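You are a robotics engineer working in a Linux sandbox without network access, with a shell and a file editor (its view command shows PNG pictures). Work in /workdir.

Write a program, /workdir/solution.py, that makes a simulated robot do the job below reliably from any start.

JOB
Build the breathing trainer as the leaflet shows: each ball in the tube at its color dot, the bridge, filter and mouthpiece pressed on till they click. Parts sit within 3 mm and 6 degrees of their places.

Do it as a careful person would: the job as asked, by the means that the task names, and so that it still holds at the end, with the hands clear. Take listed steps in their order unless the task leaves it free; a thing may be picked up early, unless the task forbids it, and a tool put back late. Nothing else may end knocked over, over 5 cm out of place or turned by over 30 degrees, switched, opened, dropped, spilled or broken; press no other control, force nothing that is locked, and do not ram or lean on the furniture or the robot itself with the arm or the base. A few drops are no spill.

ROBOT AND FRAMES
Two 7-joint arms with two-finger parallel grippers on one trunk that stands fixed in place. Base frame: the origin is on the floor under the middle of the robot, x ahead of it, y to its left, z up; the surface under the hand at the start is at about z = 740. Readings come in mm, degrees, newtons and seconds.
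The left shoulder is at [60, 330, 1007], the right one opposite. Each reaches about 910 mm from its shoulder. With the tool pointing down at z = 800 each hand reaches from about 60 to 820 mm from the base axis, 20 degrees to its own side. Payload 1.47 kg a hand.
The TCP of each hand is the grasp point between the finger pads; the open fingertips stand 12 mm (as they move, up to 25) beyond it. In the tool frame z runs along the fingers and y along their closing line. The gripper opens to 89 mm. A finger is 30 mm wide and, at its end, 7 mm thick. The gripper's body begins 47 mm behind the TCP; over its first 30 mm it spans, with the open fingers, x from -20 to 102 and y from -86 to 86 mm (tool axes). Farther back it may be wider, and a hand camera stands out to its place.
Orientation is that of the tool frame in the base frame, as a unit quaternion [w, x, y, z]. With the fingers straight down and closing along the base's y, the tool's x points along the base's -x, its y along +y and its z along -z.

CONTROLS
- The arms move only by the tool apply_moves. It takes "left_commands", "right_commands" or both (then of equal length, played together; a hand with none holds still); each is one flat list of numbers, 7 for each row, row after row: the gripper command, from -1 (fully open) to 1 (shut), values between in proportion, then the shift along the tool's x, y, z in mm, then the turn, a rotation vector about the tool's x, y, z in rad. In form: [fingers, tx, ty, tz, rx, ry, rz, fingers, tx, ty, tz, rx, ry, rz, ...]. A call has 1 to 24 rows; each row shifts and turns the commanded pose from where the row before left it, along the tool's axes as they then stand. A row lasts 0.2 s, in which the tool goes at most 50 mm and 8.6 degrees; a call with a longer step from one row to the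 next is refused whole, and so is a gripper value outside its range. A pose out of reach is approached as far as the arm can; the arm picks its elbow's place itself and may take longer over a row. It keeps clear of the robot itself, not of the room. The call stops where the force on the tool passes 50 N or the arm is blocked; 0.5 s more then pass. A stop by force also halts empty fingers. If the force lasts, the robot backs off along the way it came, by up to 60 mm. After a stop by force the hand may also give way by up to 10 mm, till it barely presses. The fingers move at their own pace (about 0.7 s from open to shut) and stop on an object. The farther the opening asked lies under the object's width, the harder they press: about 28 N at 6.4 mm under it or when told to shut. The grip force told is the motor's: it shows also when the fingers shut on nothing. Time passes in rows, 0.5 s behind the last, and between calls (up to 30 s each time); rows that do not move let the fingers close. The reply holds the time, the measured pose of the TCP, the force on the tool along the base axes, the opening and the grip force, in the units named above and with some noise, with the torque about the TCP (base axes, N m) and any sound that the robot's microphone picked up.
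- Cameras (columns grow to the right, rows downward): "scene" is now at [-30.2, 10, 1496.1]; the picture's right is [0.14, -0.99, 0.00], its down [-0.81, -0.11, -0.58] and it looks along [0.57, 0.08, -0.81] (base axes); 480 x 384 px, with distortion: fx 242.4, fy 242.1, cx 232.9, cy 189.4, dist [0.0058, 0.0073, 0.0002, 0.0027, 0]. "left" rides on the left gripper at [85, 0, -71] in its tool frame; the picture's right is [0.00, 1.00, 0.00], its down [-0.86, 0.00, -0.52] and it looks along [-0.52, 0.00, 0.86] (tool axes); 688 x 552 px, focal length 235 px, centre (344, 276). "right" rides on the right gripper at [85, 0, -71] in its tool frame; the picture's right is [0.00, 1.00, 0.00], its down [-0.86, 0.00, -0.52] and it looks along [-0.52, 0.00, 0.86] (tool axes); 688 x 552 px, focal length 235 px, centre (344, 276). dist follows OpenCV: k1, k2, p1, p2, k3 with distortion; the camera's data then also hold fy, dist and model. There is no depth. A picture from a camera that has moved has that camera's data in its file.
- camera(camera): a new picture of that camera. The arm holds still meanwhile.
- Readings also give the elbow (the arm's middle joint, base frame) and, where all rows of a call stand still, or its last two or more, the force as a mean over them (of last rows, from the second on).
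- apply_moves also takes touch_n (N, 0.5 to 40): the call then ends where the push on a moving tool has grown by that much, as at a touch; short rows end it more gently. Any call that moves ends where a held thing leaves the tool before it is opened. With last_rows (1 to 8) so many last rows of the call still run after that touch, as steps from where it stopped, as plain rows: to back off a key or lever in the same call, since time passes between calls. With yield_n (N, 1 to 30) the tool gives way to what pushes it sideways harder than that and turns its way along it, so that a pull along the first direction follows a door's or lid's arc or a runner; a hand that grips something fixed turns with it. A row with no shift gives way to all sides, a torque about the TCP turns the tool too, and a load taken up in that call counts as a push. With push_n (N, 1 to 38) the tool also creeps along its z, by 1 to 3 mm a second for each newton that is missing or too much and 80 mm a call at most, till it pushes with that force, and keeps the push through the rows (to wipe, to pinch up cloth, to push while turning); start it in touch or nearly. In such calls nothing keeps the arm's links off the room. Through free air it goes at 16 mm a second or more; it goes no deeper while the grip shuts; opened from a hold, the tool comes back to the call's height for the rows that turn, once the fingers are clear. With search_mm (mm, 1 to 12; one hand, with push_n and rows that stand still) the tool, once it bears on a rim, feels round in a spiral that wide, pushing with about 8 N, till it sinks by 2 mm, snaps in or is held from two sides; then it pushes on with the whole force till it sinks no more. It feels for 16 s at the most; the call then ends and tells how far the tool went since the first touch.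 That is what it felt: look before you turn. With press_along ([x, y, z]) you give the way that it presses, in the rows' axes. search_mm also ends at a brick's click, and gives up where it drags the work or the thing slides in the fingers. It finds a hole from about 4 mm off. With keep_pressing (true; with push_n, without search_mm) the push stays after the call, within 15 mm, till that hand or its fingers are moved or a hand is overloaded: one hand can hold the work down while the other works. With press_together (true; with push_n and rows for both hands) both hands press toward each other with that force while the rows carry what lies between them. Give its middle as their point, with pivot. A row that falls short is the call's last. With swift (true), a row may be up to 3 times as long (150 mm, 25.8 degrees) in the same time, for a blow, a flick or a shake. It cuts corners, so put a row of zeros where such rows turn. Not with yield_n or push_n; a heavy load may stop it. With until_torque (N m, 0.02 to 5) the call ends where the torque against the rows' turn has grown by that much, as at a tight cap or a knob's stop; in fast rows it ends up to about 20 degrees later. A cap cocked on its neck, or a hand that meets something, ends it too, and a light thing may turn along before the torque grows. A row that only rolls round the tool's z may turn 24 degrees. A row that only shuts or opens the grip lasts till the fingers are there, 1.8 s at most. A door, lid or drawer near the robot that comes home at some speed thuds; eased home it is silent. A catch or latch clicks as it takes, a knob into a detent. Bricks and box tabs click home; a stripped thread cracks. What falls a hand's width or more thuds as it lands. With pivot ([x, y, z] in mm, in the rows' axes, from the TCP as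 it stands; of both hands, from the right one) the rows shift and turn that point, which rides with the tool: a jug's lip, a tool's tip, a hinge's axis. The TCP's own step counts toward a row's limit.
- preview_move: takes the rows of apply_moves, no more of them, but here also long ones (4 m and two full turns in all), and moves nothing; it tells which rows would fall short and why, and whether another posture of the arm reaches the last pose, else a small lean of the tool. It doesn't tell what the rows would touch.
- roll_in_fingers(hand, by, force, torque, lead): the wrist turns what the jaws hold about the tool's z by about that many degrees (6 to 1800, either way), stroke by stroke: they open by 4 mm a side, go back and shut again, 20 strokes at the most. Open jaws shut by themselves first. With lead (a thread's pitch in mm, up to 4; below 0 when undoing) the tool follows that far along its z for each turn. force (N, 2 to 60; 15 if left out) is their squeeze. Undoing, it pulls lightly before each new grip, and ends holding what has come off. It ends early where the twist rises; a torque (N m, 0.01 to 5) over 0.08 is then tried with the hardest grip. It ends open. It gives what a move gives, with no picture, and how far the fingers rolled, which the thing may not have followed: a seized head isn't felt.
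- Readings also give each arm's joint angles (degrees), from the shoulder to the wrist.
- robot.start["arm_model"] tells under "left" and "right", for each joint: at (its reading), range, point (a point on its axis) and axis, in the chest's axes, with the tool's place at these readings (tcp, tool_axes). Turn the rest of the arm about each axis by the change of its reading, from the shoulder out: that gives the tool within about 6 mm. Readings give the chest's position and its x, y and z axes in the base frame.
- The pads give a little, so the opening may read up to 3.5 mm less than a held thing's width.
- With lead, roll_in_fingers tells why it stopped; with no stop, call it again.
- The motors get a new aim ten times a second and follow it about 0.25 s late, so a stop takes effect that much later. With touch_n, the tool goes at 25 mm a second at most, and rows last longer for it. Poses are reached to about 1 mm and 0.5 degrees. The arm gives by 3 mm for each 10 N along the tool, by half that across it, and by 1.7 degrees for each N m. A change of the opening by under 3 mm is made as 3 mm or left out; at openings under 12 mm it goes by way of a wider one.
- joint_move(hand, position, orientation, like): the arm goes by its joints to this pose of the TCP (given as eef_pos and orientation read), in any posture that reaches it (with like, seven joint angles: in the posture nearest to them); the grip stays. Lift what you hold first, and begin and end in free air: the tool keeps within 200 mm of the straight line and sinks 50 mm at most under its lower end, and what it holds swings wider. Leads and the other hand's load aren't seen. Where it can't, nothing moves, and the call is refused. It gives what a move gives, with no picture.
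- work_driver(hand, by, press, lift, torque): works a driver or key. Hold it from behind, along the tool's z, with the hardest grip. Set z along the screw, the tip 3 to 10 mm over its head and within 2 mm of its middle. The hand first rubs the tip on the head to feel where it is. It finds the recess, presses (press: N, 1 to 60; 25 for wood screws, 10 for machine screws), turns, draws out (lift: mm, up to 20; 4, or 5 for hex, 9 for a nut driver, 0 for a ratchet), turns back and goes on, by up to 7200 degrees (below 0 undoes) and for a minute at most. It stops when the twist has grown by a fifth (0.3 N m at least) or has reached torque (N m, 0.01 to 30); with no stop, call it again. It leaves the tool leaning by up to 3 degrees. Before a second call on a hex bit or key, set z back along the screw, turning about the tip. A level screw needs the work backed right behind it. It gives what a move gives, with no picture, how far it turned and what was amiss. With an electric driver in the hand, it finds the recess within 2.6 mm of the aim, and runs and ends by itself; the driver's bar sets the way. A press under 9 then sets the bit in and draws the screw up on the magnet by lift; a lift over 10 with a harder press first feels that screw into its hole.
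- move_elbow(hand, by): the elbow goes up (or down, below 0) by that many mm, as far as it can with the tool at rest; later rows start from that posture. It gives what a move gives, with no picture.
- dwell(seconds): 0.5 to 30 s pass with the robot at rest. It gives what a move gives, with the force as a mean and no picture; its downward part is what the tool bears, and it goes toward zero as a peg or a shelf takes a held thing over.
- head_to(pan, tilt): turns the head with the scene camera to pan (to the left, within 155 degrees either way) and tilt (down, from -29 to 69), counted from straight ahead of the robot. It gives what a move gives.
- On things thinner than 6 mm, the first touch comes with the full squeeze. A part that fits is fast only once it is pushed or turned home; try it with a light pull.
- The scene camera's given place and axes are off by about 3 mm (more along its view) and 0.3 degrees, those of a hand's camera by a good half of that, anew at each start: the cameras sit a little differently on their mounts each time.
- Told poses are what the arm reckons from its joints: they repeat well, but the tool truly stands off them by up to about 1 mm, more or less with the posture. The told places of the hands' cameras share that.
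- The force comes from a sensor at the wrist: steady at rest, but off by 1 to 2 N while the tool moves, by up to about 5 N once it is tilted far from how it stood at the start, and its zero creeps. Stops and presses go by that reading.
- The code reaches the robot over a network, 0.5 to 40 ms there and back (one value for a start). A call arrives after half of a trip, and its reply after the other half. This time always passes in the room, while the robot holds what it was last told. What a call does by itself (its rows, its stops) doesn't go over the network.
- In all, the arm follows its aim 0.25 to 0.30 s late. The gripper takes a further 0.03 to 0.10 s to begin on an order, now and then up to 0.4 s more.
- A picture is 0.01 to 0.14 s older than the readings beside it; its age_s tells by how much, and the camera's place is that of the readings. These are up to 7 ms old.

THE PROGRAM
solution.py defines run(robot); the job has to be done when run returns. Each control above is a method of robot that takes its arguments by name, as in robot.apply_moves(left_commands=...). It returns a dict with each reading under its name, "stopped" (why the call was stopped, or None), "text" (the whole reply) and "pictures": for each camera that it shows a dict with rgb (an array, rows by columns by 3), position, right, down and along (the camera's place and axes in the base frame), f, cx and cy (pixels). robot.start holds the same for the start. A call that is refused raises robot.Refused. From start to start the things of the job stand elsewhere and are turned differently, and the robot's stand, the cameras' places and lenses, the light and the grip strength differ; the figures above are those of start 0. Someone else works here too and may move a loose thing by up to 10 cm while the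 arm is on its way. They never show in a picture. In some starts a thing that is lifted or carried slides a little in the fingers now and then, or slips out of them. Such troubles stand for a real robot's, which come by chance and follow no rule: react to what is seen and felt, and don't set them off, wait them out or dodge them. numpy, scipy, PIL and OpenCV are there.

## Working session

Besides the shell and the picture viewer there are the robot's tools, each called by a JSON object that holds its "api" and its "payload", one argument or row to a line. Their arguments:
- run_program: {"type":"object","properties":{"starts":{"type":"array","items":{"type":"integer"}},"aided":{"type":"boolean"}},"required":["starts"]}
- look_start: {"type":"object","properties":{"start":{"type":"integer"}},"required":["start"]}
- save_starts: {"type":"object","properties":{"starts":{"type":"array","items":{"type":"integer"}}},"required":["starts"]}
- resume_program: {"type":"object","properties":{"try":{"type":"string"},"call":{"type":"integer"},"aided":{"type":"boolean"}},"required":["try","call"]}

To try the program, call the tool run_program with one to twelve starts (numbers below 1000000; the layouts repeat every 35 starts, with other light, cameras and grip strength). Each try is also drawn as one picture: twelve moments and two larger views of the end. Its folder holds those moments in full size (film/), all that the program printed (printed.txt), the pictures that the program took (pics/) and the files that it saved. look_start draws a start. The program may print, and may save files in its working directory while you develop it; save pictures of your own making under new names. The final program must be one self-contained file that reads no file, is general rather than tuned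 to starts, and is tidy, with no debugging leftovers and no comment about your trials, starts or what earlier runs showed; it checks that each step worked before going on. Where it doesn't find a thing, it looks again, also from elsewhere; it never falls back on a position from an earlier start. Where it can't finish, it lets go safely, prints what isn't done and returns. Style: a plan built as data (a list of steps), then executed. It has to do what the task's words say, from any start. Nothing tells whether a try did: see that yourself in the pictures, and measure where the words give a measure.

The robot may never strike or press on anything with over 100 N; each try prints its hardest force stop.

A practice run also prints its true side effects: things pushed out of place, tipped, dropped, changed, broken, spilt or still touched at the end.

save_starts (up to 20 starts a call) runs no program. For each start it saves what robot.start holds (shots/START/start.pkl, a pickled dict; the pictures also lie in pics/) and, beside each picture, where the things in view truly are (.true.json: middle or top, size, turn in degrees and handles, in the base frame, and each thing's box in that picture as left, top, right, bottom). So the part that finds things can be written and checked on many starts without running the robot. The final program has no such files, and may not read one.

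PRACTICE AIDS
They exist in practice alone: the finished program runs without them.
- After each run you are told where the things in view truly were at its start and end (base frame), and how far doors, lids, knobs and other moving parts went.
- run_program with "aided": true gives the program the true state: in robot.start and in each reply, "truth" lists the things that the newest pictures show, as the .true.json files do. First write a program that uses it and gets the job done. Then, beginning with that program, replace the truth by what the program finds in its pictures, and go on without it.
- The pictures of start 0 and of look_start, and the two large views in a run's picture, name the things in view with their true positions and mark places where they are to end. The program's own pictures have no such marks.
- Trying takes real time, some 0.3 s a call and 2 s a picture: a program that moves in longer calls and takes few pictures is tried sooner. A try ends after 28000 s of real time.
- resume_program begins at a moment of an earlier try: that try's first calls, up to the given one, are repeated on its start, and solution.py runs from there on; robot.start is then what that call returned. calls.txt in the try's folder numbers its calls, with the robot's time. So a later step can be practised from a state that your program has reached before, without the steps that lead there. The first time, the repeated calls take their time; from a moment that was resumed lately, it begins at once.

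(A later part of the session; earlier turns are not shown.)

```bash
cd /workdir; cat dev/p1_head.py dev/p2_vision.py
```

```text
"""Build the breathing trainer: tubes, balls, bridge, filter, mouthpiece.

make_plan lists the leaflet's steps and Job carries them out. Things are found by matching
their shapes to the cameras' pictures. Each part is measured again in the fingers, in the
same picture as its seat, is threaded in by touch, and is checked by ear and eye. After a
setback the hand is emptied, the table is looked over anew and the step is tried again.

Lengths are in mm, angles in degrees, forces in newtons, places in the base frame.
"""
import math
from collections import Counter, namedtuple
from contextlib import suppress
from dataclasses import dataclass
from functools import lru_cache, partial
from itertools import permutations, product

import cv2
import numpy as np
from scipy.spatial import cKDTree
from scipy.spatial.transform import Rotation

UP = np.array([0.0, 0.0, 1.0])


class Setback(Exception):
    """A step went wrong in a way that a fresh look and another try may mend."""


# ------------------------------------------------------------------ geometry

def vec(*values):
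    return np.array(values, float)


def unit(v):
    return v / np.linalg.norm(v, axis=-1, keepdims=True)


def wrap(angle, period=360.0):
    return (angle + period / 2) % period - period / 2


def bearing(v):
    return math.degrees(math.atan2(v[1], v[0]))


def turn(yaw, pitch=0.0):
    """The rotation that pitches about y and then yaws about z."""
    return Rotation.from_euler('yz', [pitch, yaw], degrees=True).as_matrix()


def upper_hull(xs, ys):
    """The indices of the points on which a string drawn over them all would rest."""
    kept = []
    for i, (x, y) in enumerate(zip(xs, ys)):
        while len(kept) > 1 and ys[kept[-1]] < np.interp(xs[kept[-1]], (xs[kept[-2]], x), (ys[kept[-2]], y)) + 0.1:
            kept.pop()
        kept.append(i)
    return kept


class Frame(namedtuple('Frame', 'origin axes')):
    """Where a thing is. A part's origin is the middle of its foot, its z leads to its top."""

    def to_world(self, points):
        return np.asarray(points, float) @ self.axes.T + self.origin

    def to_local(self, points):
        return (np.asarray(points, float) - self.origin) @ self.axes

    def times(self, other):
        return Frame(self.to_world(other.origin), self.axes @ other.axes)

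    def inverse(self):
        return Frame(-self.origin @ self.axes, self.axes.T)

    @property
    def yaw(self):
        return bearing(self.axes[:, 1]) - 90

    @property
    def lean(self):
        return math.degrees(math.acos(np.clip(self.axes[2, 2], -1, 1)))


class Pose(namedtuple('Pose', 'point yaw tilt')):
    """A tool pose with a level closing line. The camera looks toward yaw, and a
    positive tilt swings the fingers that way, too, which lowers the camera."""

    @property
    def frame(self):
        return Frame(self.point, turn(self.yaw, 180 - self.tilt))

    def shifted(self, by):
        return self._replace(point=self.point + by)

    def at_height(self, z):
        return self._replace(point=vec(*self.point[:2], z))

    def resembles(self, other):
        return (np.linalg.norm(self.point - other.point) < 12 and abs(wrap(self.yaw - other.yaw, 180)) < 25
                and abs(abs(self.tilt) - abs(other.tilt)) < 8)

    def toward(self, other, share):
        return Pose(*(a + (b - a) * share for a, b in zip(self, other)))


def tilt_for(up):
    """The tool's tilt at which this direction of the tool frame points up."""
    return math.degrees(math.atan2(-up[0], -up[2]))


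# ------------------------------------------------------------------ pictures

Colour = namedtuple('Colour', 'hue spread faint full strongest', defaults=(9,))
COLOURS = {
    'red': Colour(-151, 22, 0.35, 0.8),
    'yellow': Colour(156, 13, 0.35, 0.7),
    'green': Colour(90, 25, 0.2, 0.55),
    'blue': Colour(-16, 28, 0.12, 0.35),
    'teal': Colour(9, 15, 0.08, 0.24, 0.8),
}
SHARP, SOFT = 0.0, 1.8      # blur of the cues in pixels: for measuring, for searching


def ramp(value, low, high):
    return np.clip((value - low) / (high - low), 0, 1)


def blur(image, sigma):
    return cv2.GaussianBlur(image, (0, 0), sigma) if sigma else image


def slope(image, dx, dy):
    return cv2.Sobel(image, -1, dx, dy, scale=1 / 8 if dx + dy == 1 else 1 / 4)


def colour_cast(rgb):
    """How strongly red, green and blue show in a picture's greys."""
    top = rgb.max(2)
    greys = rgb[(top > 60) & (top < 250) & (rgb.min(2) > 0.6 * top)]
    return np.median(greys / greys.mean(1, keepdims=True), axis=0) if len(greys) else np.ones(3)


class View:
    """A picture, the frame of its camera (x right, y down) and maps of cues drawn from it.

    A plain cue tells how well a pixel fits a colour. The cues 'edge' and 'line' have
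    a direction, kept as the cosine and sine of twice the angle of their normal.
    """

    ZERO, ONE = 128, 70     # to save memory, the maps are kept in bytes

    def __init__(self, picture, origin):
        self.camera = Frame(np.asarray(origin, float), np.array(
            [picture['right'], picture['down'], picture['along']], float).T)
        self.focal = vec(picture['f'], picture.get('fy', picture['f']))
        self.centre = vec(picture['cx'], picture['cy']) - 0.5
        rgb = picture['rgb']
        if 'dist' in picture:
            lens = np.diag([*self.focal, 1])
            lens[:2, 2] = self.centre
            rgb = cv2.undistort(rgb, lens, np.array(picture['dist'], float))
        self.raw, self.cast = rgb, colour_cast(rgb).astype(np.float32)
        self.clear = np.ones(rgb.shape[:2], np.float32)
        self.maps = {}

    def pixels(self, seen):
        """Pixels of points given in the camera's frame."""
        uv = seen[..., :2] / np.maximum(seen[..., 2:], 1) * self.focal + self.centre
        return np.clip(uv, -1e4, 1e4).astype(np.float32)

    def project(self, points):
        return self.pixels(self.camera.to_local(points))

    def hull(self, points):
        return cv2.convexHull(self.project(points).round().astype(np.int32))

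    def hide(self, points, clear=0):
        """Leave out what lies behind the hull of these points, or take it in again."""
        hull = self.hull(points)
        cv2.fillConvexPoly(self.clear, hull, clear)
        cv2.polylines(self.clear, [hull], True, clear, 5)

    @staticmethod
    def sample(image, uv):
        flat = uv.reshape(-1, 2)
        rows = np.concatenate([flat, np.zeros((-len(flat) % 1024, 2), np.float32)])
        values = cv2.remap(image, rows.reshape(-1, 1024, 2), None, cv2.INTER_LINEAR)
        return values.reshape(len(rows), -1)[:len(flat)].reshape(uv.shape[:-1] + image.shape[2:])

    def read(self, cue, uv, sigma=SHARP):
        """The values of a cue at these pixels."""
        if (cue, sigma) not in self.maps:
            image = self.colour(cue) if cue in COLOURS else getattr(self, cue)()
            soft = blur(image, SOFT) * (SOFT if image.ndim == 3 else 1)
            for each, values in ((SHARP, image), (SOFT, soft)):
                self.maps[cue, each] = np.rint(values * self.ONE + self.ZERO).clip(0, 255).astype(np.uint8)
        return (self.sample(self.maps[cue, sigma], uv) - np.float32(self.ZERO)) / self.ONE

    def rgb(self):
        return self.raw / self.cast

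    def chroma(self):
        red, green, blue = cv2.split(blur(self.rgb(), 0.6))
        grey = (red + green + blue) / 3 + 8
        return np.dstack([(blue - red) / grey, 1.15 * (green - (red + blue) / 2) / grey])

    def tint(self):
        return np.hypot(*cv2.split(self.chroma()))

    def light(self):
        return np.log(sum(cv2.split(self.rgb())) / 3 + 12)

    def colour(self, name):
        colour, (x, y) = COLOURS[name], cv2.split(self.chroma())
        off, tint = wrap(np.degrees(np.arctan2(y, x)) - colour.hue) / colour.spread, np.hypot(x, y)
        strength = ramp(tint, colour.faint, colour.full) - ramp(tint, colour.strongest, colour.strongest + 0.2)
        return strength * np.exp(-np.square(off * off))

    def warm(self):
        return self.colour('red') + self.colour('yellow') + self.colour('green')

    def white(self):
        light = self.light()
        return ramp(light - blur(light, 14), -0.1, 0.2) * ramp(self.tint(), 0.25, 0.15)

    def black(self):
        return ramp(self.rgb().max(2), 110, 50)

    def busy(self):
        """Where the picture shows anything but bare table or board."""
        light = blur(self.light(), 1.0)
        detail = abs(light - blur(light, 2.0))
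        rough = (detail > 0.008 + 3 * np.median(detail)).astype(np.uint8)
        rough = cv2.morphologyEx(rough, cv2.MORPH_CLOSE, cv2.getStructuringElement(cv2.MORPH_ELLIPSE, (13, 13)))
        return np.maximum(rough, self.tint() > 0.25)

    def edge(self):
        image = blur(self.rgb(), 0.6)
        gx, gy = slope(image, 1, 0), slope(image, 0, 1)
        xx, yy, xy = (gx * gx).mean(2), (gy * gy).mean(2), (gx * gy).mean(2)
        return self._levelled(xx - yy, 2 * xy, xx + yy, 4.0 ** 2)

    def line(self, width=1.0):
        image = blur(self.light(), 0.7 * width)
        xx, yy, xy = slope(image, 2, 0), slope(image, 0, 2), slope(image, 1, 1)
        spread = np.hypot(xx - yy, 2 * xy) + 1e-6
        flank = np.hypot(slope(image, 1, 0), slope(image, 0, 1)) / width
        trough = np.clip(np.minimum(xx + yy, spread) - 0.5 * flank, 0, None)
        return self._levelled((xx - yy) / spread * trough, 2 * xy / spread * trough, trough, 0.03 / width ** 2)

    def band(self):
        return self.line(2.5)

    @staticmethod
    def _levelled(cosine, sine, strength, noise):
        """Scale a directed cue so that faint and strong marks count nearly alike."""
        level = blur(cv2.dilate(strength, np.ones((5, 5), np.uint8)), 1.5) + noise
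        return np.dstack([cosine / level, sine / level])


# ------------------------------------------------------------------ shapes and their matching

Marks = namedtuple('Marks', 'cue weight points tangents faces radii')


def marks(cue, weight, points, tangents=0, faces=0, radii=0):
    """Points of a thing where a cue should show (or, with a weight below 0, should not).

    A point shows when one of its two faces looks at the camera. One with radii lies on
    an axis and is swung out to the outline of the oval with these radii round it.
    """
    points = np.array(points, float).reshape(-1, 3)
    n = len(points)
    return Marks(cue, np.full(n, weight / n), points, np.zeros((n, 3)) + tangents,
                 np.zeros((n, 2, 3)) + faces, np.zeros((n, 2)) + radii)


def rim_faces(out, show):
    """The two faces by which a rim shows; out is the normal of its wall."""
    level = np.zeros_like(out)
    return np.stack({'always': (level, level),
                     'near': (out, out),
                     'far': (-out, -out),
                     'top': (out, level + UP),
                     'bottom': (out, level - UP),
                     'hole': (level + UP, level + UP),
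                     'underside': (level - UP, level - UP),
                     'overhung': (out - 0.9 * UP, out - 0.9 * UP),
                     'recessed': (out + 0.7 * UP, out + 0.7 * UP)}[show], -2)


def ring(cue, weight, radius, z, show='always', at=(0, 0), count=20):
    """A circle or an oval round z."""
    angle = (np.arange(count) + 0.5) * 2 * np.pi / count
    out = np.stack([np.cos(angle), np.sin(angle), 0 * angle], 1)
    scale = np.append(np.zeros(2) + radius, 0)
    return marks(cue, weight, out * scale + (*at, z), np.cross(UP, out) * scale, rim_faces(out, show))


def flanks(cue, weight, radius, low, high, at=(0, 0), count=6):
    """The two outlines of a round or oval wall."""
    points = [(*at, z) for z in np.linspace(low, high, count) for _ in range(2)]
    return marks(cue, weight, points, UP, radii=np.tile([[1], [-1]], (count, 1)) * radius)


def stroke(cue, weight, start, end, count=6, faces=0):
    return marks(cue, weight, np.linspace(start, end, count), vec(*end) - start, faces)


def outline(cue, weight, half, z, show='always', gap=14):
    """The four sides of a rectangle round z."""
    sides = []
    for out in np.array([(1, 0, 0), (0, 1, 0), (-1, 0, 0), (0, -1, 0)], float):
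        middle, reach = out * (*half, 0) + z * UP, np.cross(UP, out) * (*half, 0) * 0.85
        count = max(4, round(2 * np.linalg.norm(reach) / gap))
        sides.append(stroke(cue, weight / 4, middle - reach, middle + reach, count, rim_faces(out, show)))
    return sides


class Shape:
    """All the marks of a thing. A spherical one turns its z to whichever camera sees it."""

    def __init__(self, *groups, spherical=False):
        self.groups, self.spherical = groups, spherical
        self.cues = np.concatenate([[g.cue] * len(g.points) for g in groups])
        self.weight, self.points, self.tangents, self.faces, self.radii = (
            np.concatenate(column).astype(np.float32) for column in list(zip(*groups))[1:])

    def drawing(self):
        """The shape without its colours, which do not show in the shade of the fingers."""
        return Shape(*(g for g in self.groups if g.cue in ('edge', 'line', 'band')), spherical=self.spherical)

    def placed(self, view, origins, axes):
        """Pixels, directions and visibility of the marks, for each of many placings."""
        if self.spherical:
            z = unit(view.camera.origin - origins)
            x = unit(np.cross(view.camera.axes[:, 1], z))
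            axes = np.stack([x, np.cross(z, x), z], -1)
        eye = np.einsum('ni,nij->nj', view.camera.origin - origins, axes).astype(np.float32)
        points = np.tile(self.points, (len(eye), 1, 1))
        shown = np.ones(points.shape[:2], bool)
        swung = self.radii[:, 0] != 0
        if swung.any():
            radii = self.radii[swung]
            toward = (eye[:, None, :2] - self.points[swung, :2]) / abs(radii)
            far = np.linalg.norm(toward, axis=-1, keepdims=True).clip(1, None)
            aside = toward[..., ::-1] * (-1, 1) * np.sign(radii) * np.sqrt(far ** 2 - 1)
            points[:, swung, :2] += (toward + aside) / far ** 2 * abs(radii)
            shown[:, swung] = far[..., 0] > 1.5
        facing = [eye @ f.T >= (f * self.points).sum(1) for f in self.faces.swapaxes(0, 1)]
        to_camera = (axes.swapaxes(1, 2) @ view.camera.axes).astype(np.float32)
        seen = points @ to_camera + view.camera.to_local(origins).astype(np.float32)[:, None]
        along = self.tangents @ to_camera
        run = along[..., :2] * seen[..., 2:] - seen[..., :2] * along[..., 2:]
        uv = view.pixels(seen)
        return uv, run, (shown & (facing[0] | facing[1])) * view.sample(view.clear, uv)

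    def evidence(self, view, origins, axes, sigma):
        """What speaks for each placing in one view, and the most that could; glimpses count less."""
        uv, run, shown = self.placed(view, origins, axes)
        answer = np.zeros(shown.shape, np.float32)
        for cue in set(self.cues):
            own = self.cues == cue
            value = view.read(cue, uv[:, own], sigma)
            if value.ndim == 3:
                x, y = run[:, own, 0], run[:, own, 1]
                value = (value[..., 0] * (y * y - x * x) - value[..., 1] * 2 * x * y) / (x * x + y * y + 1e-6)
            answer[:, own] = value
        most = shown @ self.weight.clip(0, None)
        return np.array([(answer * shown) @ self.weight, most]) * ramp(most, 0.1, 0.6)

    def score(self, views, origins, axes, sigma=SHARP):
        """How well the views show the thing at each placing: 0 not at all, 1 perfectly."""
        return np.concatenate([
            self.verdict([self.evidence(view, origins[i:i + 1000], axes[i:i + 1000], sigma) for view in views])
            for i in range(0, len(origins), 1000)])

    def rate(self, views, frame):
        """The score of one placing, allowing for the views to disagree a little."""
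        slack = np.array(list(product(np.linspace(-1.6, 1.6, 5), repeat=2)))
        axes = np.tile(frame.axes, (len(slack), 1, 1))
        tables = [self.evidence(view, frame.origin + slack @ view.camera.axes.T[:2], axes, SHARP) for view in views]
        return float(self.verdict([table[:, table[0].argmax()] for table in tables]))

    @staticmethod
    def verdict(evidence):
        got, most = np.sum(evidence, axis=0)
        return got / np.maximum(most + 0.05, 0.75 * min(len(evidence), 2))


Match = namedtuple('Match', 'frame score')


def fit(shape, views, guess, leeway, axes=np.eye(3), pivot=(0, 0, 0), trust=0.004, rough=True):
    """Improve a guess by sampling ever closer round the best placings.

    leeway holds how far the guess may be off: three shifts along the given axes and
    three turns about them, at the thing's point pivot. trust draws the fit to the guess.
    """
    leeway = np.array(leeway, float)
    free = leeway > 0
    hub = guess.to_world(pivot)

    def placings(samples):
        steps = np.zeros((len(samples), 6))
        steps[:, free] = samples * leeway[free]
        turned = Rotation.from_rotvec(steps[:, 3:] @ axes.T, degrees=True).as_matrix() @ guess.axes
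        return hub + steps[:, :3] @ axes.T - turned @ vec(*pivot), turned

    chance = np.random.default_rng(0)
    mean, spread = np.zeros(free.sum()), np.eye(free.sum())
    for sigma in [SOFT] * 4 * rough + [SHARP] * (4 + len(mean)):
        samples = chance.multivariate_normal(mean, spread, 50 * len(mean))
        samples[0] = mean
        merit = shape.score(views, *placings(samples), sigma) - trust * (samples ** 2).sum(1)
        best = samples[np.argsort(-merit)[:7 * len(mean)]]
        shares = np.linspace(1, 0.2, len(best))
        mean = np.average(best, axis=0, weights=shares)
        spread = 0.8 * np.cov(best.T, aweights=shares).reshape(spread.shape) + 0.2 * spread
    frame = Frame(*(each[0] for each in placings(mean[None])))
    return Match(frame, shape.rate(views, frame))
```

```bash
cd /workdir; cat dev/p3_shapes.py dev/p4_ground.py
```

```text
# ------------------------------------------------------------------ the robot's hand

FULL_OPENING = 88.7
CAMERA_MOUNT = Frame(vec(85, 0, -71), turn(0, -31.1) @ turn(90))


def fingertip_reach(opening):
    """How far the fingertips stand beyond the TCP."""
    return math.sqrt(55 ** 2 - (opening / 2 - 8.9) ** 2) - 30.0


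def block(first, second, gap=7):
    """Points that fill the body between two rectangles (z, x from, x to, y from, y to)."""
    points = []
    for z, *sides in np.linspace(first, second, 2 + int(abs(first[0] - second[0]) / gap)):
        xs, ys = (np.linspace(a, b, 2 + int(abs(b - a) / gap)) for a, b in (sides[:2], sides[2:]))
        points += [(x, y, z) for x in xs for y in ys]
    return np.array(points)


@lru_cache
def hand_blocks(opening):
    """The hand in the tool frame: what its camera sees of it, and the rest."""
    tip, pad = fingertip_reach(opening), opening / 2
    finger = [block((tip, -15, 15, pad, pad + 8), (tip - 37, -15, 15, pad, pad + 8), 4),
              block((tip - 8, -7, 7, pad + 7, pad + 14), (tip - 48, -13, 13, pad + 7, pad + 14)),
              block((tip - 42, -18, 18, pad + 4, pad + 17), (-70, -18, 18, pad + 4, pad + 42)),
              block((tip - 42, -9, 9, pad + 7, pad + 17), (-38 - 0.48 * pad, -9, 9, 45, 54 + 0.78 * pad))]
    in_sight = finger + [part * (1, -1, 1) for part in finger]
    in_sight.append(block((-47, -20, 25, -52, 52), (-80, -30, 30, -52, 52), 10))
    return in_sight, [block((-80, -58, 35, -52, 52), (-150, -58, 40, -45, 45), 14),
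                      block((-150, -48, 48, -48, 48), (-290, -55, 55, -55, 55), 24),
                      block((-68, 80, 100, -25, 25), (-97, 30, 113, -25, 25), 10)]


def open_fingers():
    """The outlines of the fully open fingers, by which a hand's camera is gauged."""
    groups = []
    for side in (1, -1):
        pad = side * FULL_OPENING / 2
        groups += [
            stroke('edge', 0.12, (15, pad + side * 3, 10.65), (15, pad + side * 6.5, 10.65), 4),
            stroke('edge', 0.1, (15, pad + side * 8.2, 9), (15, pad + side * 8.2, -1)),
            stroke('edge', 0.1, (12, pad, 9.4), (-11, pad, 9.4)),
            stroke('edge', 0.1, (-13.15, pad, 6), (-13.15, pad, -18)),
            stroke('black', 0.1, (15, pad + side * 4, 7), (15, pad + side * 4, -18))]
    return Shape(*groups)


FINGERS = open_fingers()


# ------------------------------------------------------------------ the kit

TABLE_Z, BOARD_Z = 740.0, 749.0
BOARD_HALF = (135, 260)
DOT_X, SOCKET_X = -10, 20           # in the base's frame: x away from its front, y to its left
SLOTS = (17, -17, -51)              # y of the three dots and sockets, from the column on
COLUMN, PORT = (20, 51), (-24, 51)
PLATE_HALF, PLATE_Z, SOCKET_Z, PORT_Z, COLUMN_Z = (44, 76), 15.5, 27.0, 28.5, 121.0
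BALL_COLOURS = ('red', 'yellow', 'green')
LEAFLET_HALF, LEAFLET_HEIGHT, LEAFLET_LEAN = 210, 270, 30


def base_shape():
    groups = [*outline('edge', 0.16, (43.7, 75.5), 14.7, 'far'), *outline('blue', 0.15, (39, 71), PLATE_Z, gap=25),
              *outline('blue', -0.25, (54, 86), 0, 'near', gap=25),
              ring('edge', 0.06, 7.5, PORT_Z, at=PORT, count=12), flanks('blue', 0.08, 9, 50, 115, COLUMN)]
    for y in SLOTS:
        groups += [ring('edge', 0.13, 5.8, PLATE_Z, at=(DOT_X, y), count=16),
                   ring('warm', 0.07, 2.5, PLATE_Z, at=(DOT_X, y), count=4),
                   ring('edge', 0.03, 15.25, SOCKET_Z - 3, at=(SOCKET_X, y), count=12)]
    return Shape(*groups)


def tube_shape():
    return Shape(ring('line', 0.1, 14, 2, count=24), ring('edge', 0.12, 14, 0.3, count=24),
                 ring('line', 0.14, 14, 103, count=24), ring('edge', 0.18, 14, 104.7, count=24),
                 ring('band', 0.1, 14, 103, count=16), flanks('band', 0.07, 12.5, 8, 97, count=8),
                 *[ring('line', 0.05, 14, z, count=12) for z in (26.25, 52.5, 78.75)],
                 flanks('edge', 0.22, 14.15, 8, 97, count=8),
                 flanks('edge', -0.08, 14.2, -34, -16, count=3), flanks('edge', -0.08, 14.2, 121, 139, count=3))


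def lying_tube_shape():
    ends, quarters, between = (2, 103), (26.25, 52.5, 78.75), (14, 39, 66, 91)
    return Shape(*[ring(cue, weight, 14, z, 'near', count=16)
                   for cue, weight in (('band', 0.15), ('line', 0.1), ('blue', 0.08)) for z in ends],
                 *[ring('edge', 0.06, 14, z, 'near', count=12) for z in (0, 4.1, 100.9, 105)],
                 *[ring('band', 0.05, 14, z, 'far', count=12) for z in ends],
                 *[ring('blue', -0.08, 14, z, 'near', count=6) for z in (-9, 114)],
                 *[ring('line', 0.24, 14, z, 'near', count=16) for z in quarters],
                 *[ring('line', 0.05, 14, z, 'far', count=8) for z in quarters],
                 *[ring(cue, -0.1, 14, z, 'near', count=6) for cue in ('line', 'blue') for z in between],
                 flanks('edge', 0.24, 14.2, 8, 97, count=8), flanks('band', 0.08, 12.5, 8, 97),
                 flanks('edge', -0.08, 14.2, -34, -16, count=3), flanks('edge', -0.08, 14.2, 121, 139, count=3))


def ball_shape(colour):
    return Shape(ring('edge', 0.4, 11, 0), ring(colour, 0.3, 8.5, 0, count=10),
                 ring(colour, 0.3, 4, 0, count=5), ring(colour, -0.7, 14.5, 0, count=12), spherical=True)


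def bridge_shape():
    return Shape(*outline('edge', 0.45, (16, 68), 18.8, 'far', 8), *outline('edge', 0.7, (16, 68), 11.5, 'near', 8),
                 *outline('edge', -0.25, (18.7, 70.7), 11.5, 'near', 8),
                 *outline('blue', 0.4, (11, 63), 19), *outline('blue', -0.5, (27, 79), 15))


def held_bridge_shape():
    """The bridge as the camera of the hand that holds it sees it, from over one of its ends."""
    groups = []
    for end in (1, -1):
        for cue, weight, y, z, face in (('edge', 0.15, 66.1, 21.1, -1), ('edge', 0.15, 68.4, 11.5, 1),
                                        ('blue', 0.2, 67, 11.5, 1), ('blue', -0.2, 69.6, 11.5, 1)):
            groups.append(stroke(cue, weight, (-11, end * y, z), (11, end * y, z), 8, (0, end * face, 0)))
        for cue, weight, x in (('edge', 0.4, 15.9), ('blue', 0.1, 14.9), ('blue', -0.1, 16.9)):
            groups.append(stroke(cue, weight, (end * x, -60, 18.3), (end * x, 60, 18.3), 16))
    return Shape(*groups)


def filter_shape():
    return Shape(ring('edge', 0.22, 23.2, 24.1, 'far', count=32),
                 *[ring('edge', 0.1, 23.1, z, 'near', count=32) for z in (16.1, 19, 20.9, 24.1)],
                 ring('edge', 0.2, 7.6, 39), flanks('edge', 0.06, 10.4, 28, 36, count=4),
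                 ring('edge', 0.12, 10.4, 26, 'near'), ring('edge', 0.25, 13.5, 0, 'overhung'),
                 ring('white', 0.25, 18, 25, count=12), ring('white', -0.15, 31, 20, count=16))


def tipped_filter_shape():
    return Shape(ring('line', 0.2, 23.1, 20, 'near', count=24), flanks('edge', 0.06, 23.2, 17, 23, count=3),
                 ring('edge', 0.14, 23.1, 24.3, 'top', count=24), ring('edge', 0.14, 23.1, 15.7, 'bottom', count=24),
                 ring('edge', 0.16, 7.6, 39, 'hole', count=16), ring('white', 0.1, 9.2, 39, 'hole', count=8),
                 ring('edge', 0.16, 10.7, 0, 'underside', count=16), ring('white', 0.14, 12.2, 0, 'underside', count=8),
                 ring('white', -0.08, 8, 0, 'underside', count=8), ring('edge', 0.2, 13.5, 0, 'overhung', count=16),
                 flanks('edge', 0.12, 13.5, 1, 9, count=3), flanks('white', 0.06, 11.5, 2, 9, count=2),
                 flanks('edge', 0.05, 10.4, 31, 38, count=3), flanks('white', -0.05, 13.2, 33, 38, count=2),
                 flanks('white', -0.08, 30, 17, 23, count=2))


def mouthpiece_shape():
    tip = (8.5, 13.6)
    return Shape(flanks('edge', 0.12, 14, 2, 15, count=4), flanks('edge', 0.14, 12.3, 24, 54),
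                 flanks('edge', 0.12, tip, 62, 83, count=5),
                 ring('edge', 0.12, 13.7, 0.3, 'bottom'), ring('edge', 0.1, 13.7, 16.3, 'near'),
                 ring('edge', 0.06, tip, 58.5, 'near'), ring('edge', 0.12, tip, 85.2, 'top'),
                 ring('edge', 0.16, (6.55, 10.2), 85.2, 'hole', count=24),
                 *[ring('teal', 0.12, 12.5 if z < 17 else 11, z, 'near', count=10) for z in (2, 12, 28, 44, 54)],
                 *[ring('teal', -0.17, 8, z, 'recessed', count=10) for z in (63, 72, 82)],
                 flanks('teal', -0.2, 18, 5, 52))


def board_shape():
    inner, outer = np.subtract(BOARD_HALF, 9), np.add(BOARD_HALF, 14)
    return Shape(*outline('edge', 0.5, BOARD_HALF, 0, gap=20), *outline('white', 0.5, outer, -5, gap=30),
                 *outline('white', -0.5, inner, 0, gap=30))


def leaflet_shape():
    """The leaflet by its blue prints; its origin is the middle of its lower edge."""
    def on_face(spots):
        return [(0, y, rise) for y, rise in spots] @ turn(0, LEAFLET_LEAN).T
    prints = [(y + dy, rise) for dy in (-22, 0, 22) for y, rise in (
        (150, 170), (50, 170), (-50, 170), (-148, 167), (150, 33), (50, 33), (-50, 44), (-150, 85))]
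    gaps = [(y, rise) for y in (-200, -100, 0, 100, 200) for rise in (20, 80, 145, 215)]
    gaps += [(y, rise) for y in (-150, -50, 50, 150) for rise in (8, 140)]
    return Shape(marks('blue', 1, on_face(prints + [(170, 210), (-60, 106), (-150, 230), (-175, 52)])),
                 marks('blue', -1, on_face(gaps)))


def rod(radius, low, high, at=(0, 0)):
    points = block((low, -radius, radius, -radius, radius), (high, -radius, radius, -radius, radius), 1.9)
    return points[np.hypot(*points[:, :2].T) <= radius + 0.3] + (*at, 0)


def slab(half, low, high):
    sides = (-half[0], half[0], -half[1], half[1])
    return block((low, *sides), (high, *sides), 1.9)


def sphere(radius):
    points = rod(radius, -radius, radius)
    return points[np.linalg.norm(points, axis=1) <= radius + 0.3]


def yaws(period, step):
    return tuple(range(-period // 2, period // 2, step))


# One way to rest: the looks and the pitch, how high the thing's middle then is, the yaws that
# look different, the leeway of a fit (along, across, up; roll, pitch, yaw), the least true score,
# and whether it takes a fall to bring it about.
Rest = namedtuple('Rest', 'shape pitch height yaws leeway sure fallen', defaults=(False,))
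ROUND = (0,)

# One way to take an upright thing: its width there, the height of that place on it, how far
# from the fingertips that lies, the tool's tilt, and how far off the pads' middle it may lie.
Grip = namedtuple('Grip', 'width height bite tilt shifts', defaults=(0, (0, 4, -4, 8, -8)))


@dataclass(frozen=True, eq=False)
class Thing:
    name: str
    rests: tuple            # upright, on its side, any other ways
    colour: str = None      # what its middle looks like
    length: float = 0
    body: np.ndarray = None
    grips: tuple = ()       # the best one first
    waists: tuple = ()      # where to take it when it lies: width, distance from its foot
    held: Shape = None      # its looks in the fingers, if its drawing does not do for them

    @property
    def square(self):
        """Whether its yaw matters; the fingers then close along its x."""
        return self.rests[0].yaws is not ROUND

    @property
    def shape(self):
        return self.rests[0].shape

    @property
    def middle(self):
        return vec(0, 0, self.length / 2)

    def rest_at(self, frame):
        return min(self.rests, key=lambda rest: abs(rest.pitch - frame.lean))

    def lies(self, frame):
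        return self.rest_at(frame).pitch > 0

    def shown_by(self, match):
        return match.score > self.rest_at(match.frame).sure


BOARD = Thing('board', (Rest(board_shape(), 0, 9, yaws(40, 4), (8, 8, 0, 0, 0, 2), 0.3),))
LEAFLET = Thing('leaflet', (Rest(leaflet_shape(), 0, 0, yaws(90, 6), (8, 8, 0, 0, 0, 3), 0.45),))
BASE = Thing('base', (Rest(base_shape(), 0, 0, yaws(360, 12), (3, 3, 0, 0, 0, 2), 0.45),), 'blue',
             body=np.vstack([slab(PLATE_HALF, 0, PLATE_Z), rod(14, 0, COLUMN_Z, COLUMN), rod(11, 0, PORT_Z, PORT),
                             *[rod(17, 0, SOCKET_Z, (SOCKET_X, y)) for y in SLOTS]]))
TUBE = Thing('tube', (Rest(tube_shape(), 0, 52.5, ROUND, (2, 2, 0, 0, 0, 0), 0.18),
                      Rest(lying_tube_shape(), 90, 14, yaws(180, 12), (2, 2, 2, 0, 2, 3), 0.255),
                      Rest(lying_tube_shape(), 79, 24, yaws(360, 12), (2, 2, 4, 0, 4, 3), 0.255, True)),
             None, 105, rod(14, 0, 105), (Grip(28, 92, 13),), ((28, 55), (28, 72), (28, 88), (28, 25)))
BRIDGE = Thing('bridge', (Rest(bridge_shape(), 0, 10.5, yaws(180, 12), (3, 3, 0, 0, 0, 3), 0.5),),
               'blue', 21, slab((16, 68), 0, 21), (Grip(32, 15, 10), Grip(32, 15, 10, 0, (52, -52))),
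               held=held_bridge_shape())
FILTER = Thing('filter', (Rest(filter_shape(), 0, 19.5, ROUND, (3, 3, 0, 0, 0, 0), 0.45),
                          Rest(tipped_filter_shape(), 60, 22, yaws(360, 20), (3, 3, 2, 0, 4, 8), 0.34, True),
                          Rest(tipped_filter_shape(), 130, 20.3, yaws(360, 20), (3, 3, 2, 0, 4, 8), 0.34, True)),
               None, 39, np.vstack([rod(13.5, 0, 15), rod(23, 15, 25), rod(11, 25, 39)]),
               (Grip(46, 20, 11.5, 22, (0,)), Grip(22, 33.5, 4.5, 10, (0,))), ((46, 20),))
MOUTHPIECE = Thing('mouthpiece', (Rest(mouthpiece_shape(), 0, 42.5, yaws(180, 45), (2, 2, 0, 0, 0, 25), 0.35),
                                  Rest(mouthpiece_shape(), 90, 14, yaws(360, 15), (3, 3, 3, 45, 5, 5), 0.33)),
                   'teal', 85, np.vstack([rod(13.5, 0, 17), rod(12, 17, 85)]),
                   (Grip(17, 72, 12),), ((24, 37), (24, 47), (27, 9)))
BALLS = {colour: Thing(f'{colour} ball', (Rest(ball_shape(colour), 0, 11, ROUND, (3, 3, 0, 0, 0, 0), 0.52),),
                       colour, 0, sphere(11), (Grip(22, 0, 8), Grip(22, 0, 5), Grip(22, 0, 6.5, 18, (4, 8))))
         for colour in BALL_COLOURS}


def refit(thing, views, frame, scale=1.0):
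    """Fit a resting thing anew, near where it was."""
    rest = thing.rest_at(frame)
    heading = bearing(frame.axes[:, 2]) if rest.pitch else frame.yaw
    return fit(rest.shape, views, frame, vec(*rest.leeway) * scale, turn(heading), thing.middle)


def locate(thing, views, frame):
    """Fit a resting thing whose place is known only roughly; a lying one may point either way."""
    guesses = [frame]
    if thing is not TUBE and thing.lies(frame):
        guesses.append(frame.times(Frame((58 if thing is MOUTHPIECE else 40) * UP, turn(0, 180))))
    return max((refit(thing, views, refit(thing, views, guess, 1.5).frame, 0.7) for guess in guesses),
               key=lambda match: match.score)


def search(thing, rest, views, spots, most=2):
    """The best separate matches of a thing that rests on one of these spots, best first."""
    hubs = spots.reshape(-1, 3) + rest.height * UP
    if thing.colour:
        shown = [(view.read(thing.colour, uv, SOFT), view.sample(view.clear, uv))
                 for view in views for uv in [view.project(hubs)]]
        hubs = hubs[sum(fits * clear for fits, clear in shown) > 0.25 * sum(clear for _, clear in shown)]
    if not len(hubs):
        return []
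    hubs, headings = np.repeat(hubs, len(rest.yaws), axis=0), np.tile(vec(*rest.yaws), len(hubs))
    chance = np.random.default_rng(0)
    for keep, jitter in ((60, 1.0), (30, 0.5), (most, 0.0)):
        angles = np.stack([np.full_like(headings, rest.pitch), headings], 1)
        axes = Rotation.from_euler('yz', angles, degrees=True).as_matrix()
        origins = hubs - axes @ thing.middle
        order, best = np.argsort(-rest.shape.score(views, origins, axes, SOFT)), []
        while len(order) and len(best) < keep:
            best.append(order[0])
            order = order[np.linalg.norm(hubs[order] - hubs[order[0]], axis=1) > (6 if jitter else 20)]
        steps = chance.normal(size=(len(best) * 60, 4)) * jitter * (*rest.leeway[:2], 0, rest.leeway[5])
        hubs, headings = np.repeat(hubs[best], 60, 0) + steps[:, :3], np.repeat(headings[best], 60) + steps[:, 3]
    matches = [refit(thing, views, Frame(origins[i], axes[i])) for i in best]
    if rest.pitch:
        matches += [locate(thing, views, match.frame) for match in matches if match.score > 0.8 * rest.sure]
    return sorted(matches, key=lambda match: -match.score)


# ------------------------------------------------------------------ the table

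def lattice(centre, half, step, z):
    xs, ys = (np.arange(c - h, c + h, step) for c, h in zip(centre, half))
    return np.stack(np.meshgrid(xs, ys, [z], indexing='ij'), -1)[:, :, 0].astype(float)


class Ground:
    """The table round the board as a grid of cells: its height, and where it was seen bare."""

    CELL = 2.0
    MIDDLE, HALF = (88, -75, 0), (290, 650)     # of the table's top, from the middle of the board

    def __init__(self, board, leaflet):
        self.floor = lattice(board.origin + self.MIDDLE, self.HALF, self.CELL, TABLE_Z)
        self.on_board = (abs(board.to_local(self.floor)[..., :2]) <= BOARD_HALF).all(-1)
        self.floor[self.on_board, 2] = BOARD_Z
        self.fixed = self.floor[..., 2].astype(np.float32)
        if leaflet:
            depth, across = np.moveaxis(leaflet.to_local(self.floor)[..., :2], -1, 0)
            under = (depth > -2) & (depth < 200) & (abs(across) < LEAFLET_HALF + 4)
            rise = (depth + 5) / math.tan(math.radians(LEAFLET_LEAN))
            self.fixed[under] = TABLE_Z + rise[under].clip(0, LEAFLET_HEIGHT)
        self.bare = np.zeros(self.fixed.shape, bool)

    def cells(self, points):
        index = np.rint((points[..., :2] - self.floor[0, 0, :2]) / self.CELL).astype(int)
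        return tuple(np.moveaxis(index.clip(0, np.subtract(self.fixed.shape, 1)), -1, 0))

    def disc(self, radius):
        size = 2 * round(radius / self.CELL) + 1
        return cv2.getStructuringElement(cv2.MORPH_ELLIPSE, (size, size))

    def grown(self, cells, radius):
        return cv2.dilate(cells.astype(np.uint8), self.disc(radius)) > 0

    def learn(self, view, bodies=()):
        """Note where a view shows bare floor; from close by, the faces of the bodies would pass for it."""
        plain = view.clear * (1 - view.busy())
        for body in bodies:
            cv2.fillConvexPoly(plain, view.hull(body[::7]), 0)
        self.bare |= view.sample(plain, view.project(self.floor + 5 * UP)) > 0.7

    def cover(self, spot):
        self.bare &= np.linalg.norm(self.floor[..., :2] - spot[:2], axis=-1) > 12

    def spots(self, gap):
        """The places on the floor, this far apart, where something may be."""
        taken, step = self.grown(~self.bare, 4) & (self.fixed <= BOARD_Z), round(gap / self.CELL)
        return self.floor[::step, ::step][taken[::step, ::step]]


class Terrain:
    """How high the known things stand on the ground, and how high unknown ones may."""

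    PEG_HEIGHT, CUP_HEIGHT = 13, 36

    def __init__(self, ground, bodies, tallest_unseen, spared=None):
        self.ground, self.spreads = ground, {}
        known = ground.fixed.copy()
        for body in bodies:
            np.maximum.at(known, ground.cells(body), body[:, 2])
        unknown = ~ground.bare
        if spared is not None:
            own = np.zeros_like(unknown)
            own[ground.cells(spared)] = True
            unknown &= ~ground.grown(own, 5)
        unknown = cv2.morphologyEx(unknown.astype(np.uint8), cv2.MORPH_OPEN, ground.disc(4))
        clutter = np.where(ground.on_board, self.PEG_HEIGHT, self.CUP_HEIGHT).clip(tallest_unseen, None)
        guess = ground.floor[..., 2] + unknown * clutter
        self.heights = {True: known, False: np.maximum(known, guess).astype(np.float32)}

    def depths(self, points, margin, known=False):
        """How deep each point is under the top of whatever stands within the margin of it."""
        if (margin, known) not in self.spreads:
            self.spreads[margin, known] = cv2.dilate(self.heights[known], self.ground.disc(margin))
        return self.spreads[margin, known][self.ground.cells(points)] - points[..., 2]

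    def risk(self, points):
        """0 for points well clear of everything, over 100 for points in a known thing."""
        near = sum(weight * (self.depths(points, margin, True).max() > -1)
                   for margin, weight in ((0, 100), (2, 12), (4, 6), (8, 3), (14, 1)))
        return near + sum(weight * math.sqrt((self.depths(points, margin) > -1).sum())
                          for margin, weight in ((0, 1.5), (4, 0.5)))
```

```bash
cd /workdir; cat dev/p5_arm.py dev/p6_plan.py
```

```text
# ------------------------------------------------------------------ an arm

@lru_cache
def hand_points(opening):
    in_sight, rest = hand_blocks(round(opening))
    return np.vstack(in_sight + rest)


class Arm:
    """Moves one hand through poses, and keeps track of the pose last asked of it."""

    HOME_JOINTS = [-6, -38, 0, 135, 0, 83, -126]
    ROW_SHIFT, ROW_TURN, ROWS = 40, 8, 24
    WRIST_BEHIND, WRIST_ASIDE = 247, 76
    WRIST = block((-200, 40, 100, -60, 60), (-245, 20, 122, -85, 85), 18)

    def __init__(self, robot, name):
        self.robot, self.name, self.reply = robot, name, robot.start
        self.side = 1 if name == 'left' else -1
        self.shoulder = vec(60, 330 * self.side, 1007)
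        self.home = Pose(vec(350, 360 * self.side, 1050), 60 * self.side, 0)
        self.aim, self.asked = self.home, self.home.frame
        self.opening = FULL_OPENING
        self.lens = None        # where the camera truly sits on the tool
        self.sounds = ''

    def call(self, control, **arguments):
        self.reply = control(**arguments)
        self.sounds += ' '.join(line for line in self.reply['text'].splitlines() if line.startswith('heard'))

    def reading(self, name):
        return np.array(self.reply[f'{self.name}_{name}'])

    @property
    def width(self):
        return float(self.reading('width'))

    @property
    def tool(self):
        axes = Rotation.from_quat(self.reading('orientation'), scalar_first=True).as_matrix()
        return Frame(self.reading('eef_pos'), axes)

    def posed(self, point, yaw, tilt=0):
        """A pose with its yaw counted so that the wrist needn't turn through its stop."""
        outward = bearing(point - self.shoulder)
        return Pose(point, outward + self.side * (self.side * (yaw - outward) % 360), tilt)

    def stretch(self, pose):
        """How far from the shoulder the wrist has to be."""
        x, y, z = pose.frame.to_local(self.shoulder)
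        return math.hypot(z + self.WRIST_BEHIND, math.hypot(x, y) - self.WRIST_ASIDE)

    def bulk(self, pose, points):
        """Where these points of the tool are in this pose, and the wrist's housing, which juts toward the shoulder."""
        wrist = self.WRIST @ turn(180 + pose.yaw - bearing(self.shoulder - pose.point)).T
        return pose.frame.to_world(np.vstack([points, wrist]))

    def ceiling(self, pose, wish):
        """The wished height, or the nearest one below it at which this pose is in easy reach."""
        heights = np.arange(wish, pose.point[2], -10)
        return next((z for z in heights if self.stretch(pose.at_height(z)) < 615), pose.point[2])

    def strain(self, pose):
        """A cost for poses near the end of the arm's reach or the wrist's stop, or far from the usual yaw."""
        turned, stretch = self.side * (pose.yaw - bearing(pose.point - self.shoulder)), self.stretch(pose)
        return abs(turned - 90) / 90 + max(0, stretch - 580) / 8 + 100 * (not 22 < turned < 335 or stretch > 640)

    def rows(self, path, shift, swing):
        rows, pose, frame = [], self.aim, self.asked
        for goal in path:
            count = max(1, math.ceil(np.linalg.norm(goal.point - pose.point) / shift),
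                        math.ceil(math.hypot(goal.yaw - pose.yaw, goal.tilt - pose.tilt) / swing))
            for i in range(1, count + 1):
                waypoint = pose.toward(goal, i / count)
                step, frame = frame.inverse().times(waypoint.frame), waypoint.frame
                rows.append((waypoint, [1 - 2 * self.opening / FULL_OPENING, *step.origin,
                                        *Rotation.from_matrix(step.axes).as_rotvec()]))
            pose = goal
        return rows

    def commands(self, rows):
        return {self.name + '_commands': [float(value) for _, row in rows for value in row]}

    def reaches(self, *path):
        rows = self.rows(path, 1000, 50)
        if len(rows) > self.ROWS:
            return False
        try:
            return 'every row is in reach' in self.robot.preview_move(**self.commands(rows))['text']
        except self.robot.Refused:
            return False

    def take_as_asked(self, tool):
        """Count the moves to come from where the tool truly is."""
        yaw = self.aim.yaw + wrap(tool.yaw - self.aim.yaw)
        self.aim, self.asked = Pose(tool.origin, yaw, tilt_for(tool.axes[2])), tool

    def play(self, path, shift, **options):
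        """Go through the poses; tell why the arm stopped, if it did."""
        rows = self.rows(path, shift, self.ROW_TURN)
        for i in range(0, len(rows), self.ROWS):
            part = rows[i:i + self.ROWS]
            self.call(self.robot.apply_moves, **self.commands(part), **options)
            self.aim, self.asked = part[-1][0], part[-1][0].frame
            if self.reply['stopped']:
                self.aim = min((pose for pose, _ in part), key=lambda pose: (
                    np.linalg.norm(pose.point - self.tool.origin) + abs(wrap(pose.yaw - self.tool.yaw))))
                self.take_as_asked(self.tool)
                return self.reply['stopped']
        return None

    def move(self, *path, shift=ROW_SHIFT):
        stopped = self.play(path, shift)
        if stopped:
            raise Setback(f'the {self.name} arm {stopped}')
        if np.linalg.norm(self.tool.origin - self.aim.point) > 6:
            self.take_as_asked(self.tool)
            raise Setback(f'the {self.name} arm fell short')

    def feel(self, goal, force, shift=5):
        """Move until the tool touches something; tell whether it did."""
        stopped = self.play([goal], shift, touch_n=force) or ''
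        if 'blocked' in stopped:
            raise Setback(f'the {self.name} arm {stopped}')
        return bool(stopped)

    def set_fingers(self, opening):
        self.opening = opening
        self.play([self.aim], self.ROW_SHIFT)

    def rest(self):
        """Stand still; give the force on the tool."""
        self.call(self.robot.dwell, seconds=0.5)
        return self.reading('force')

    def go_home(self):
        frame = self.home.frame
        self.call(self.robot.joint_move, hand=self.name, position=frame.origin.tolist(), like=self.HOME_JOINTS,
                  orientation=Rotation.from_matrix(frame.axes).as_quat(scalar_first=True).tolist())
        self.aim, self.asked = self.home, frame

    def snapshot(self):
        """A picture taken at rest, and the tool's frame in it."""
        self.rest()
        picture = self.robot.camera(camera=self.name)['pictures'][self.name]
        axes = np.array([picture['right'], picture['down'], picture['along']]).T @ CAMERA_MOUNT.axes.T
        self.take_as_asked(Frame(self.reading('eef_pos'), Rotation.from_matrix(axes).as_matrix()))
        return picture, self.asked

    def gauge_camera(self, snapshots):
        """Find where the camera sits from where the open fingers show in its pictures."""
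        axes = dict(zip(('right', 'down', 'along'), CAMERA_MOUNT.axes.T))
        views = [View({**picture, **axes}, CAMERA_MOUNT.origin) for picture, _ in snapshots]
        match = fit(FINGERS, views, Frame(np.zeros(3), np.eye(3)), (2, 2, 2, 0, 0, 0))
        self.lens = CAMERA_MOUNT.origin - match.frame.origin

    def view(self, snapshot):
        picture, tool = snapshot
        view = View(picture, tool.to_world(self.lens))
        for part in hand_blocks(round(self.width))[0]:
            view.hide(tool.to_world(part))
        return view

    def look(self):
        return self.view(self.snapshot())


# ------------------------------------------------------------------ grasps

HOVER = 45      # how far over its grasp the hand looks at a part

# A hold names a place on a thing, the tool's yaw and tilt, and the place's spot on the pads.
Hold = namedtuple('Hold', 'cost frame width height yaw tilt shift bite')
# held: the thing's frame in the tool's; contact: where that place then is, in the tool's frame;
# rest: how the thing can be put down again.
Grasp = namedtuple('Grasp', 'cost pose opening width held contact rest')


def upright_holds(thing, frame):
    headings = (frame.yaw + 90, frame.yaw - 90) if thing.square else range(0, 360, 15)
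    for (rank, grip), yaw in product(enumerate(thing.grips), headings):
        for shift in grip.shifts:
            yield Hold(14 * rank + 0.7 * abs(shift), frame, grip.width, grip.height, yaw, grip.tilt, shift, grip.bite)


def lying_holds(thing, frame):
    """The hand slants toward one end, so that a quarter turn of it can stand the thing up.
    depth is how far the fingers' lowest corner reaches under the thing's axis."""
    for toward, (width, along), slant, side, depth in product(
            (1, -1), thing.waists, (55, 45, 35, 25, 17, 9, 0), (1, -1), (11, 8.5, 4)):
        end = frame.times(Frame(thing.length * UP, turn(0, 180))) if thing is TUBE and toward < 0 else frame
        sine, cosine = math.sin(math.radians(slant)), math.cos(math.radians(slant))
        shift = max(0, 15 - depth / (2 * sine)) if slant else 0
        cost, yaw = abs(slant - 38) / 10 + (11 - depth) ** 1.5, bearing(-side * toward * frame.axes[:, 2])
        yield Hold(cost, end, width, along, yaw, side * slant, side * shift, (depth - (15 - shift) * sine) / cosine)


def carrying(held, point, place, yaw, lean=0):
    """The tool pose with this yaw that brings a point of a held thing, leaning that much, to a place."""
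    axis = held.axes[:, 2]
    pose = Pose(np.zeros(3), yaw, tilt_for(turn(0, math.copysign(lean, axis[0])) @ axis))
    return pose.shifted(place - pose.frame.to_world(held.to_world(point)))


def next_rest(thing, held, width):
    """How a hand can put down what it took lying: upright if hand and wrist then keep off the floor, else on its side."""
    upright, sideways = (carrying(held, np.zeros(3), np.zeros(3), 0, rest.pitch) for rest in thing.rests[:2])
    points = hand_points(width)
    if abs(upright.tilt) < 62 and (upright.frame.to_world(points)[:, 2] > np.where(points[:, 2] < 0, 12, 3)).all():
        return thing.rests[0]
    return thing.rests[1] if abs(sideways.tilt) < 62 else None


def grasps(arm, thing, frame, terrain):
    """The grasps that keep the hand off all known things, best first."""
    lying, found = thing.lies(frame), []
    for hold in (lying_holds if lying else upright_holds)(thing, frame):
        contact = vec(hold.shift, 0, fingertip_reach(hold.width) - hold.bite)
        point = hold.frame.to_world(hold.height * UP) - turn(hold.yaw, 180 - hold.tilt) @ contact
        pose = arm.posed(point, hold.yaw, hold.tilt)
        held = pose.frame.inverse().times(hold.frame)
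        sight = np.linspace(pose.frame.to_world(CAMERA_MOUNT.origin) + HOVER * UP, frame.to_world(thing.middle), 20)
        rest = next_rest(thing, held, hold.width) if lying else thing.rests[0]
        cost = (hold.cost + arm.strain(pose) + 6 * (terrain.depths(sight[:-2], 8, True).max() > 0)
                + (30 * bool(rest.pitch) if rest else 100))
        for gap, toll in ((8, 0), (4, 2.5)):
            points = np.vstack([hand_points(hold.width + 2 * gap), hand_points(hold.width)])
            risk = terrain.risk(arm.bulk(pose, points))
            found.append(Grasp(cost + toll + risk, pose, hold.width + 2 * gap, hold.width, held, contact, rest))
    return sorted((grasp for grasp in found if grasp.cost < 100), key=lambda grasp: grasp.cost)


# ------------------------------------------------------------------ the plan

# seat: where the part's origin belongs, in the base's frame; entry: its height where it first
# meets what takes it; sinks: how far beyond that a light push takes it if it is lined up;
# stances: tool yaws to choose from, each with the offset from the entry at which the hand's camera
# sees both the part and its seat; action: the method of Job that brings it home; host: the step
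# whose part takes it, if the base does not.
Step = namedtuple('Step', 'name thing seat entry sinks stances action host', defaults=(None,))


def make_plan(dot_colours):
    """The leaflet's steps, in its order."""
    slots = list(zip(SLOTS, dot_colours))
    tubes = [Step(f'tube at the {colour} dot', TUBE, (SOCKET_X, y, PLATE_Z), SOCKET_Z, 7.5,
                  [(90, (-70, 0, 11)), (90, (35, 0, 11))], 'set_in') for y, colour in slots]
    balls = [Step(f'{colour} ball in its tube', BALLS[colour], (SOCKET_X, y, PLATE_Z + 11), 132, 0,
                  [(0, (-35, 0, 14))], 'drop_in') for y, colour in slots]
    bridge = Step('bridge on the tubes', BRIDGE, (SOCKET_X, 0, 113.5), COLUMN_Z, 4,
                  [(90, (-80, 70, 14)), (-90, (-80, -70, 14))], 'press_on')
    air_filter = Step('filter on the port', FILTER, (*PORT, 16), PORT_Z, 8,
                      [(yaw, (-5, 0, 45)) for yaw in (0, 15, -15)], 'press_on')
    mouthpiece = Step('mouthpiece on the filter', MOUTHPIECE, (*PORT, 42.5), 55, 3.75,
                      [(90, (-35, 0, 14)), (-90, (-35, 0, 14))], 'press_on', air_filter)
    return [*tubes, *balls, bridge, air_filter, mouthpiece]
```

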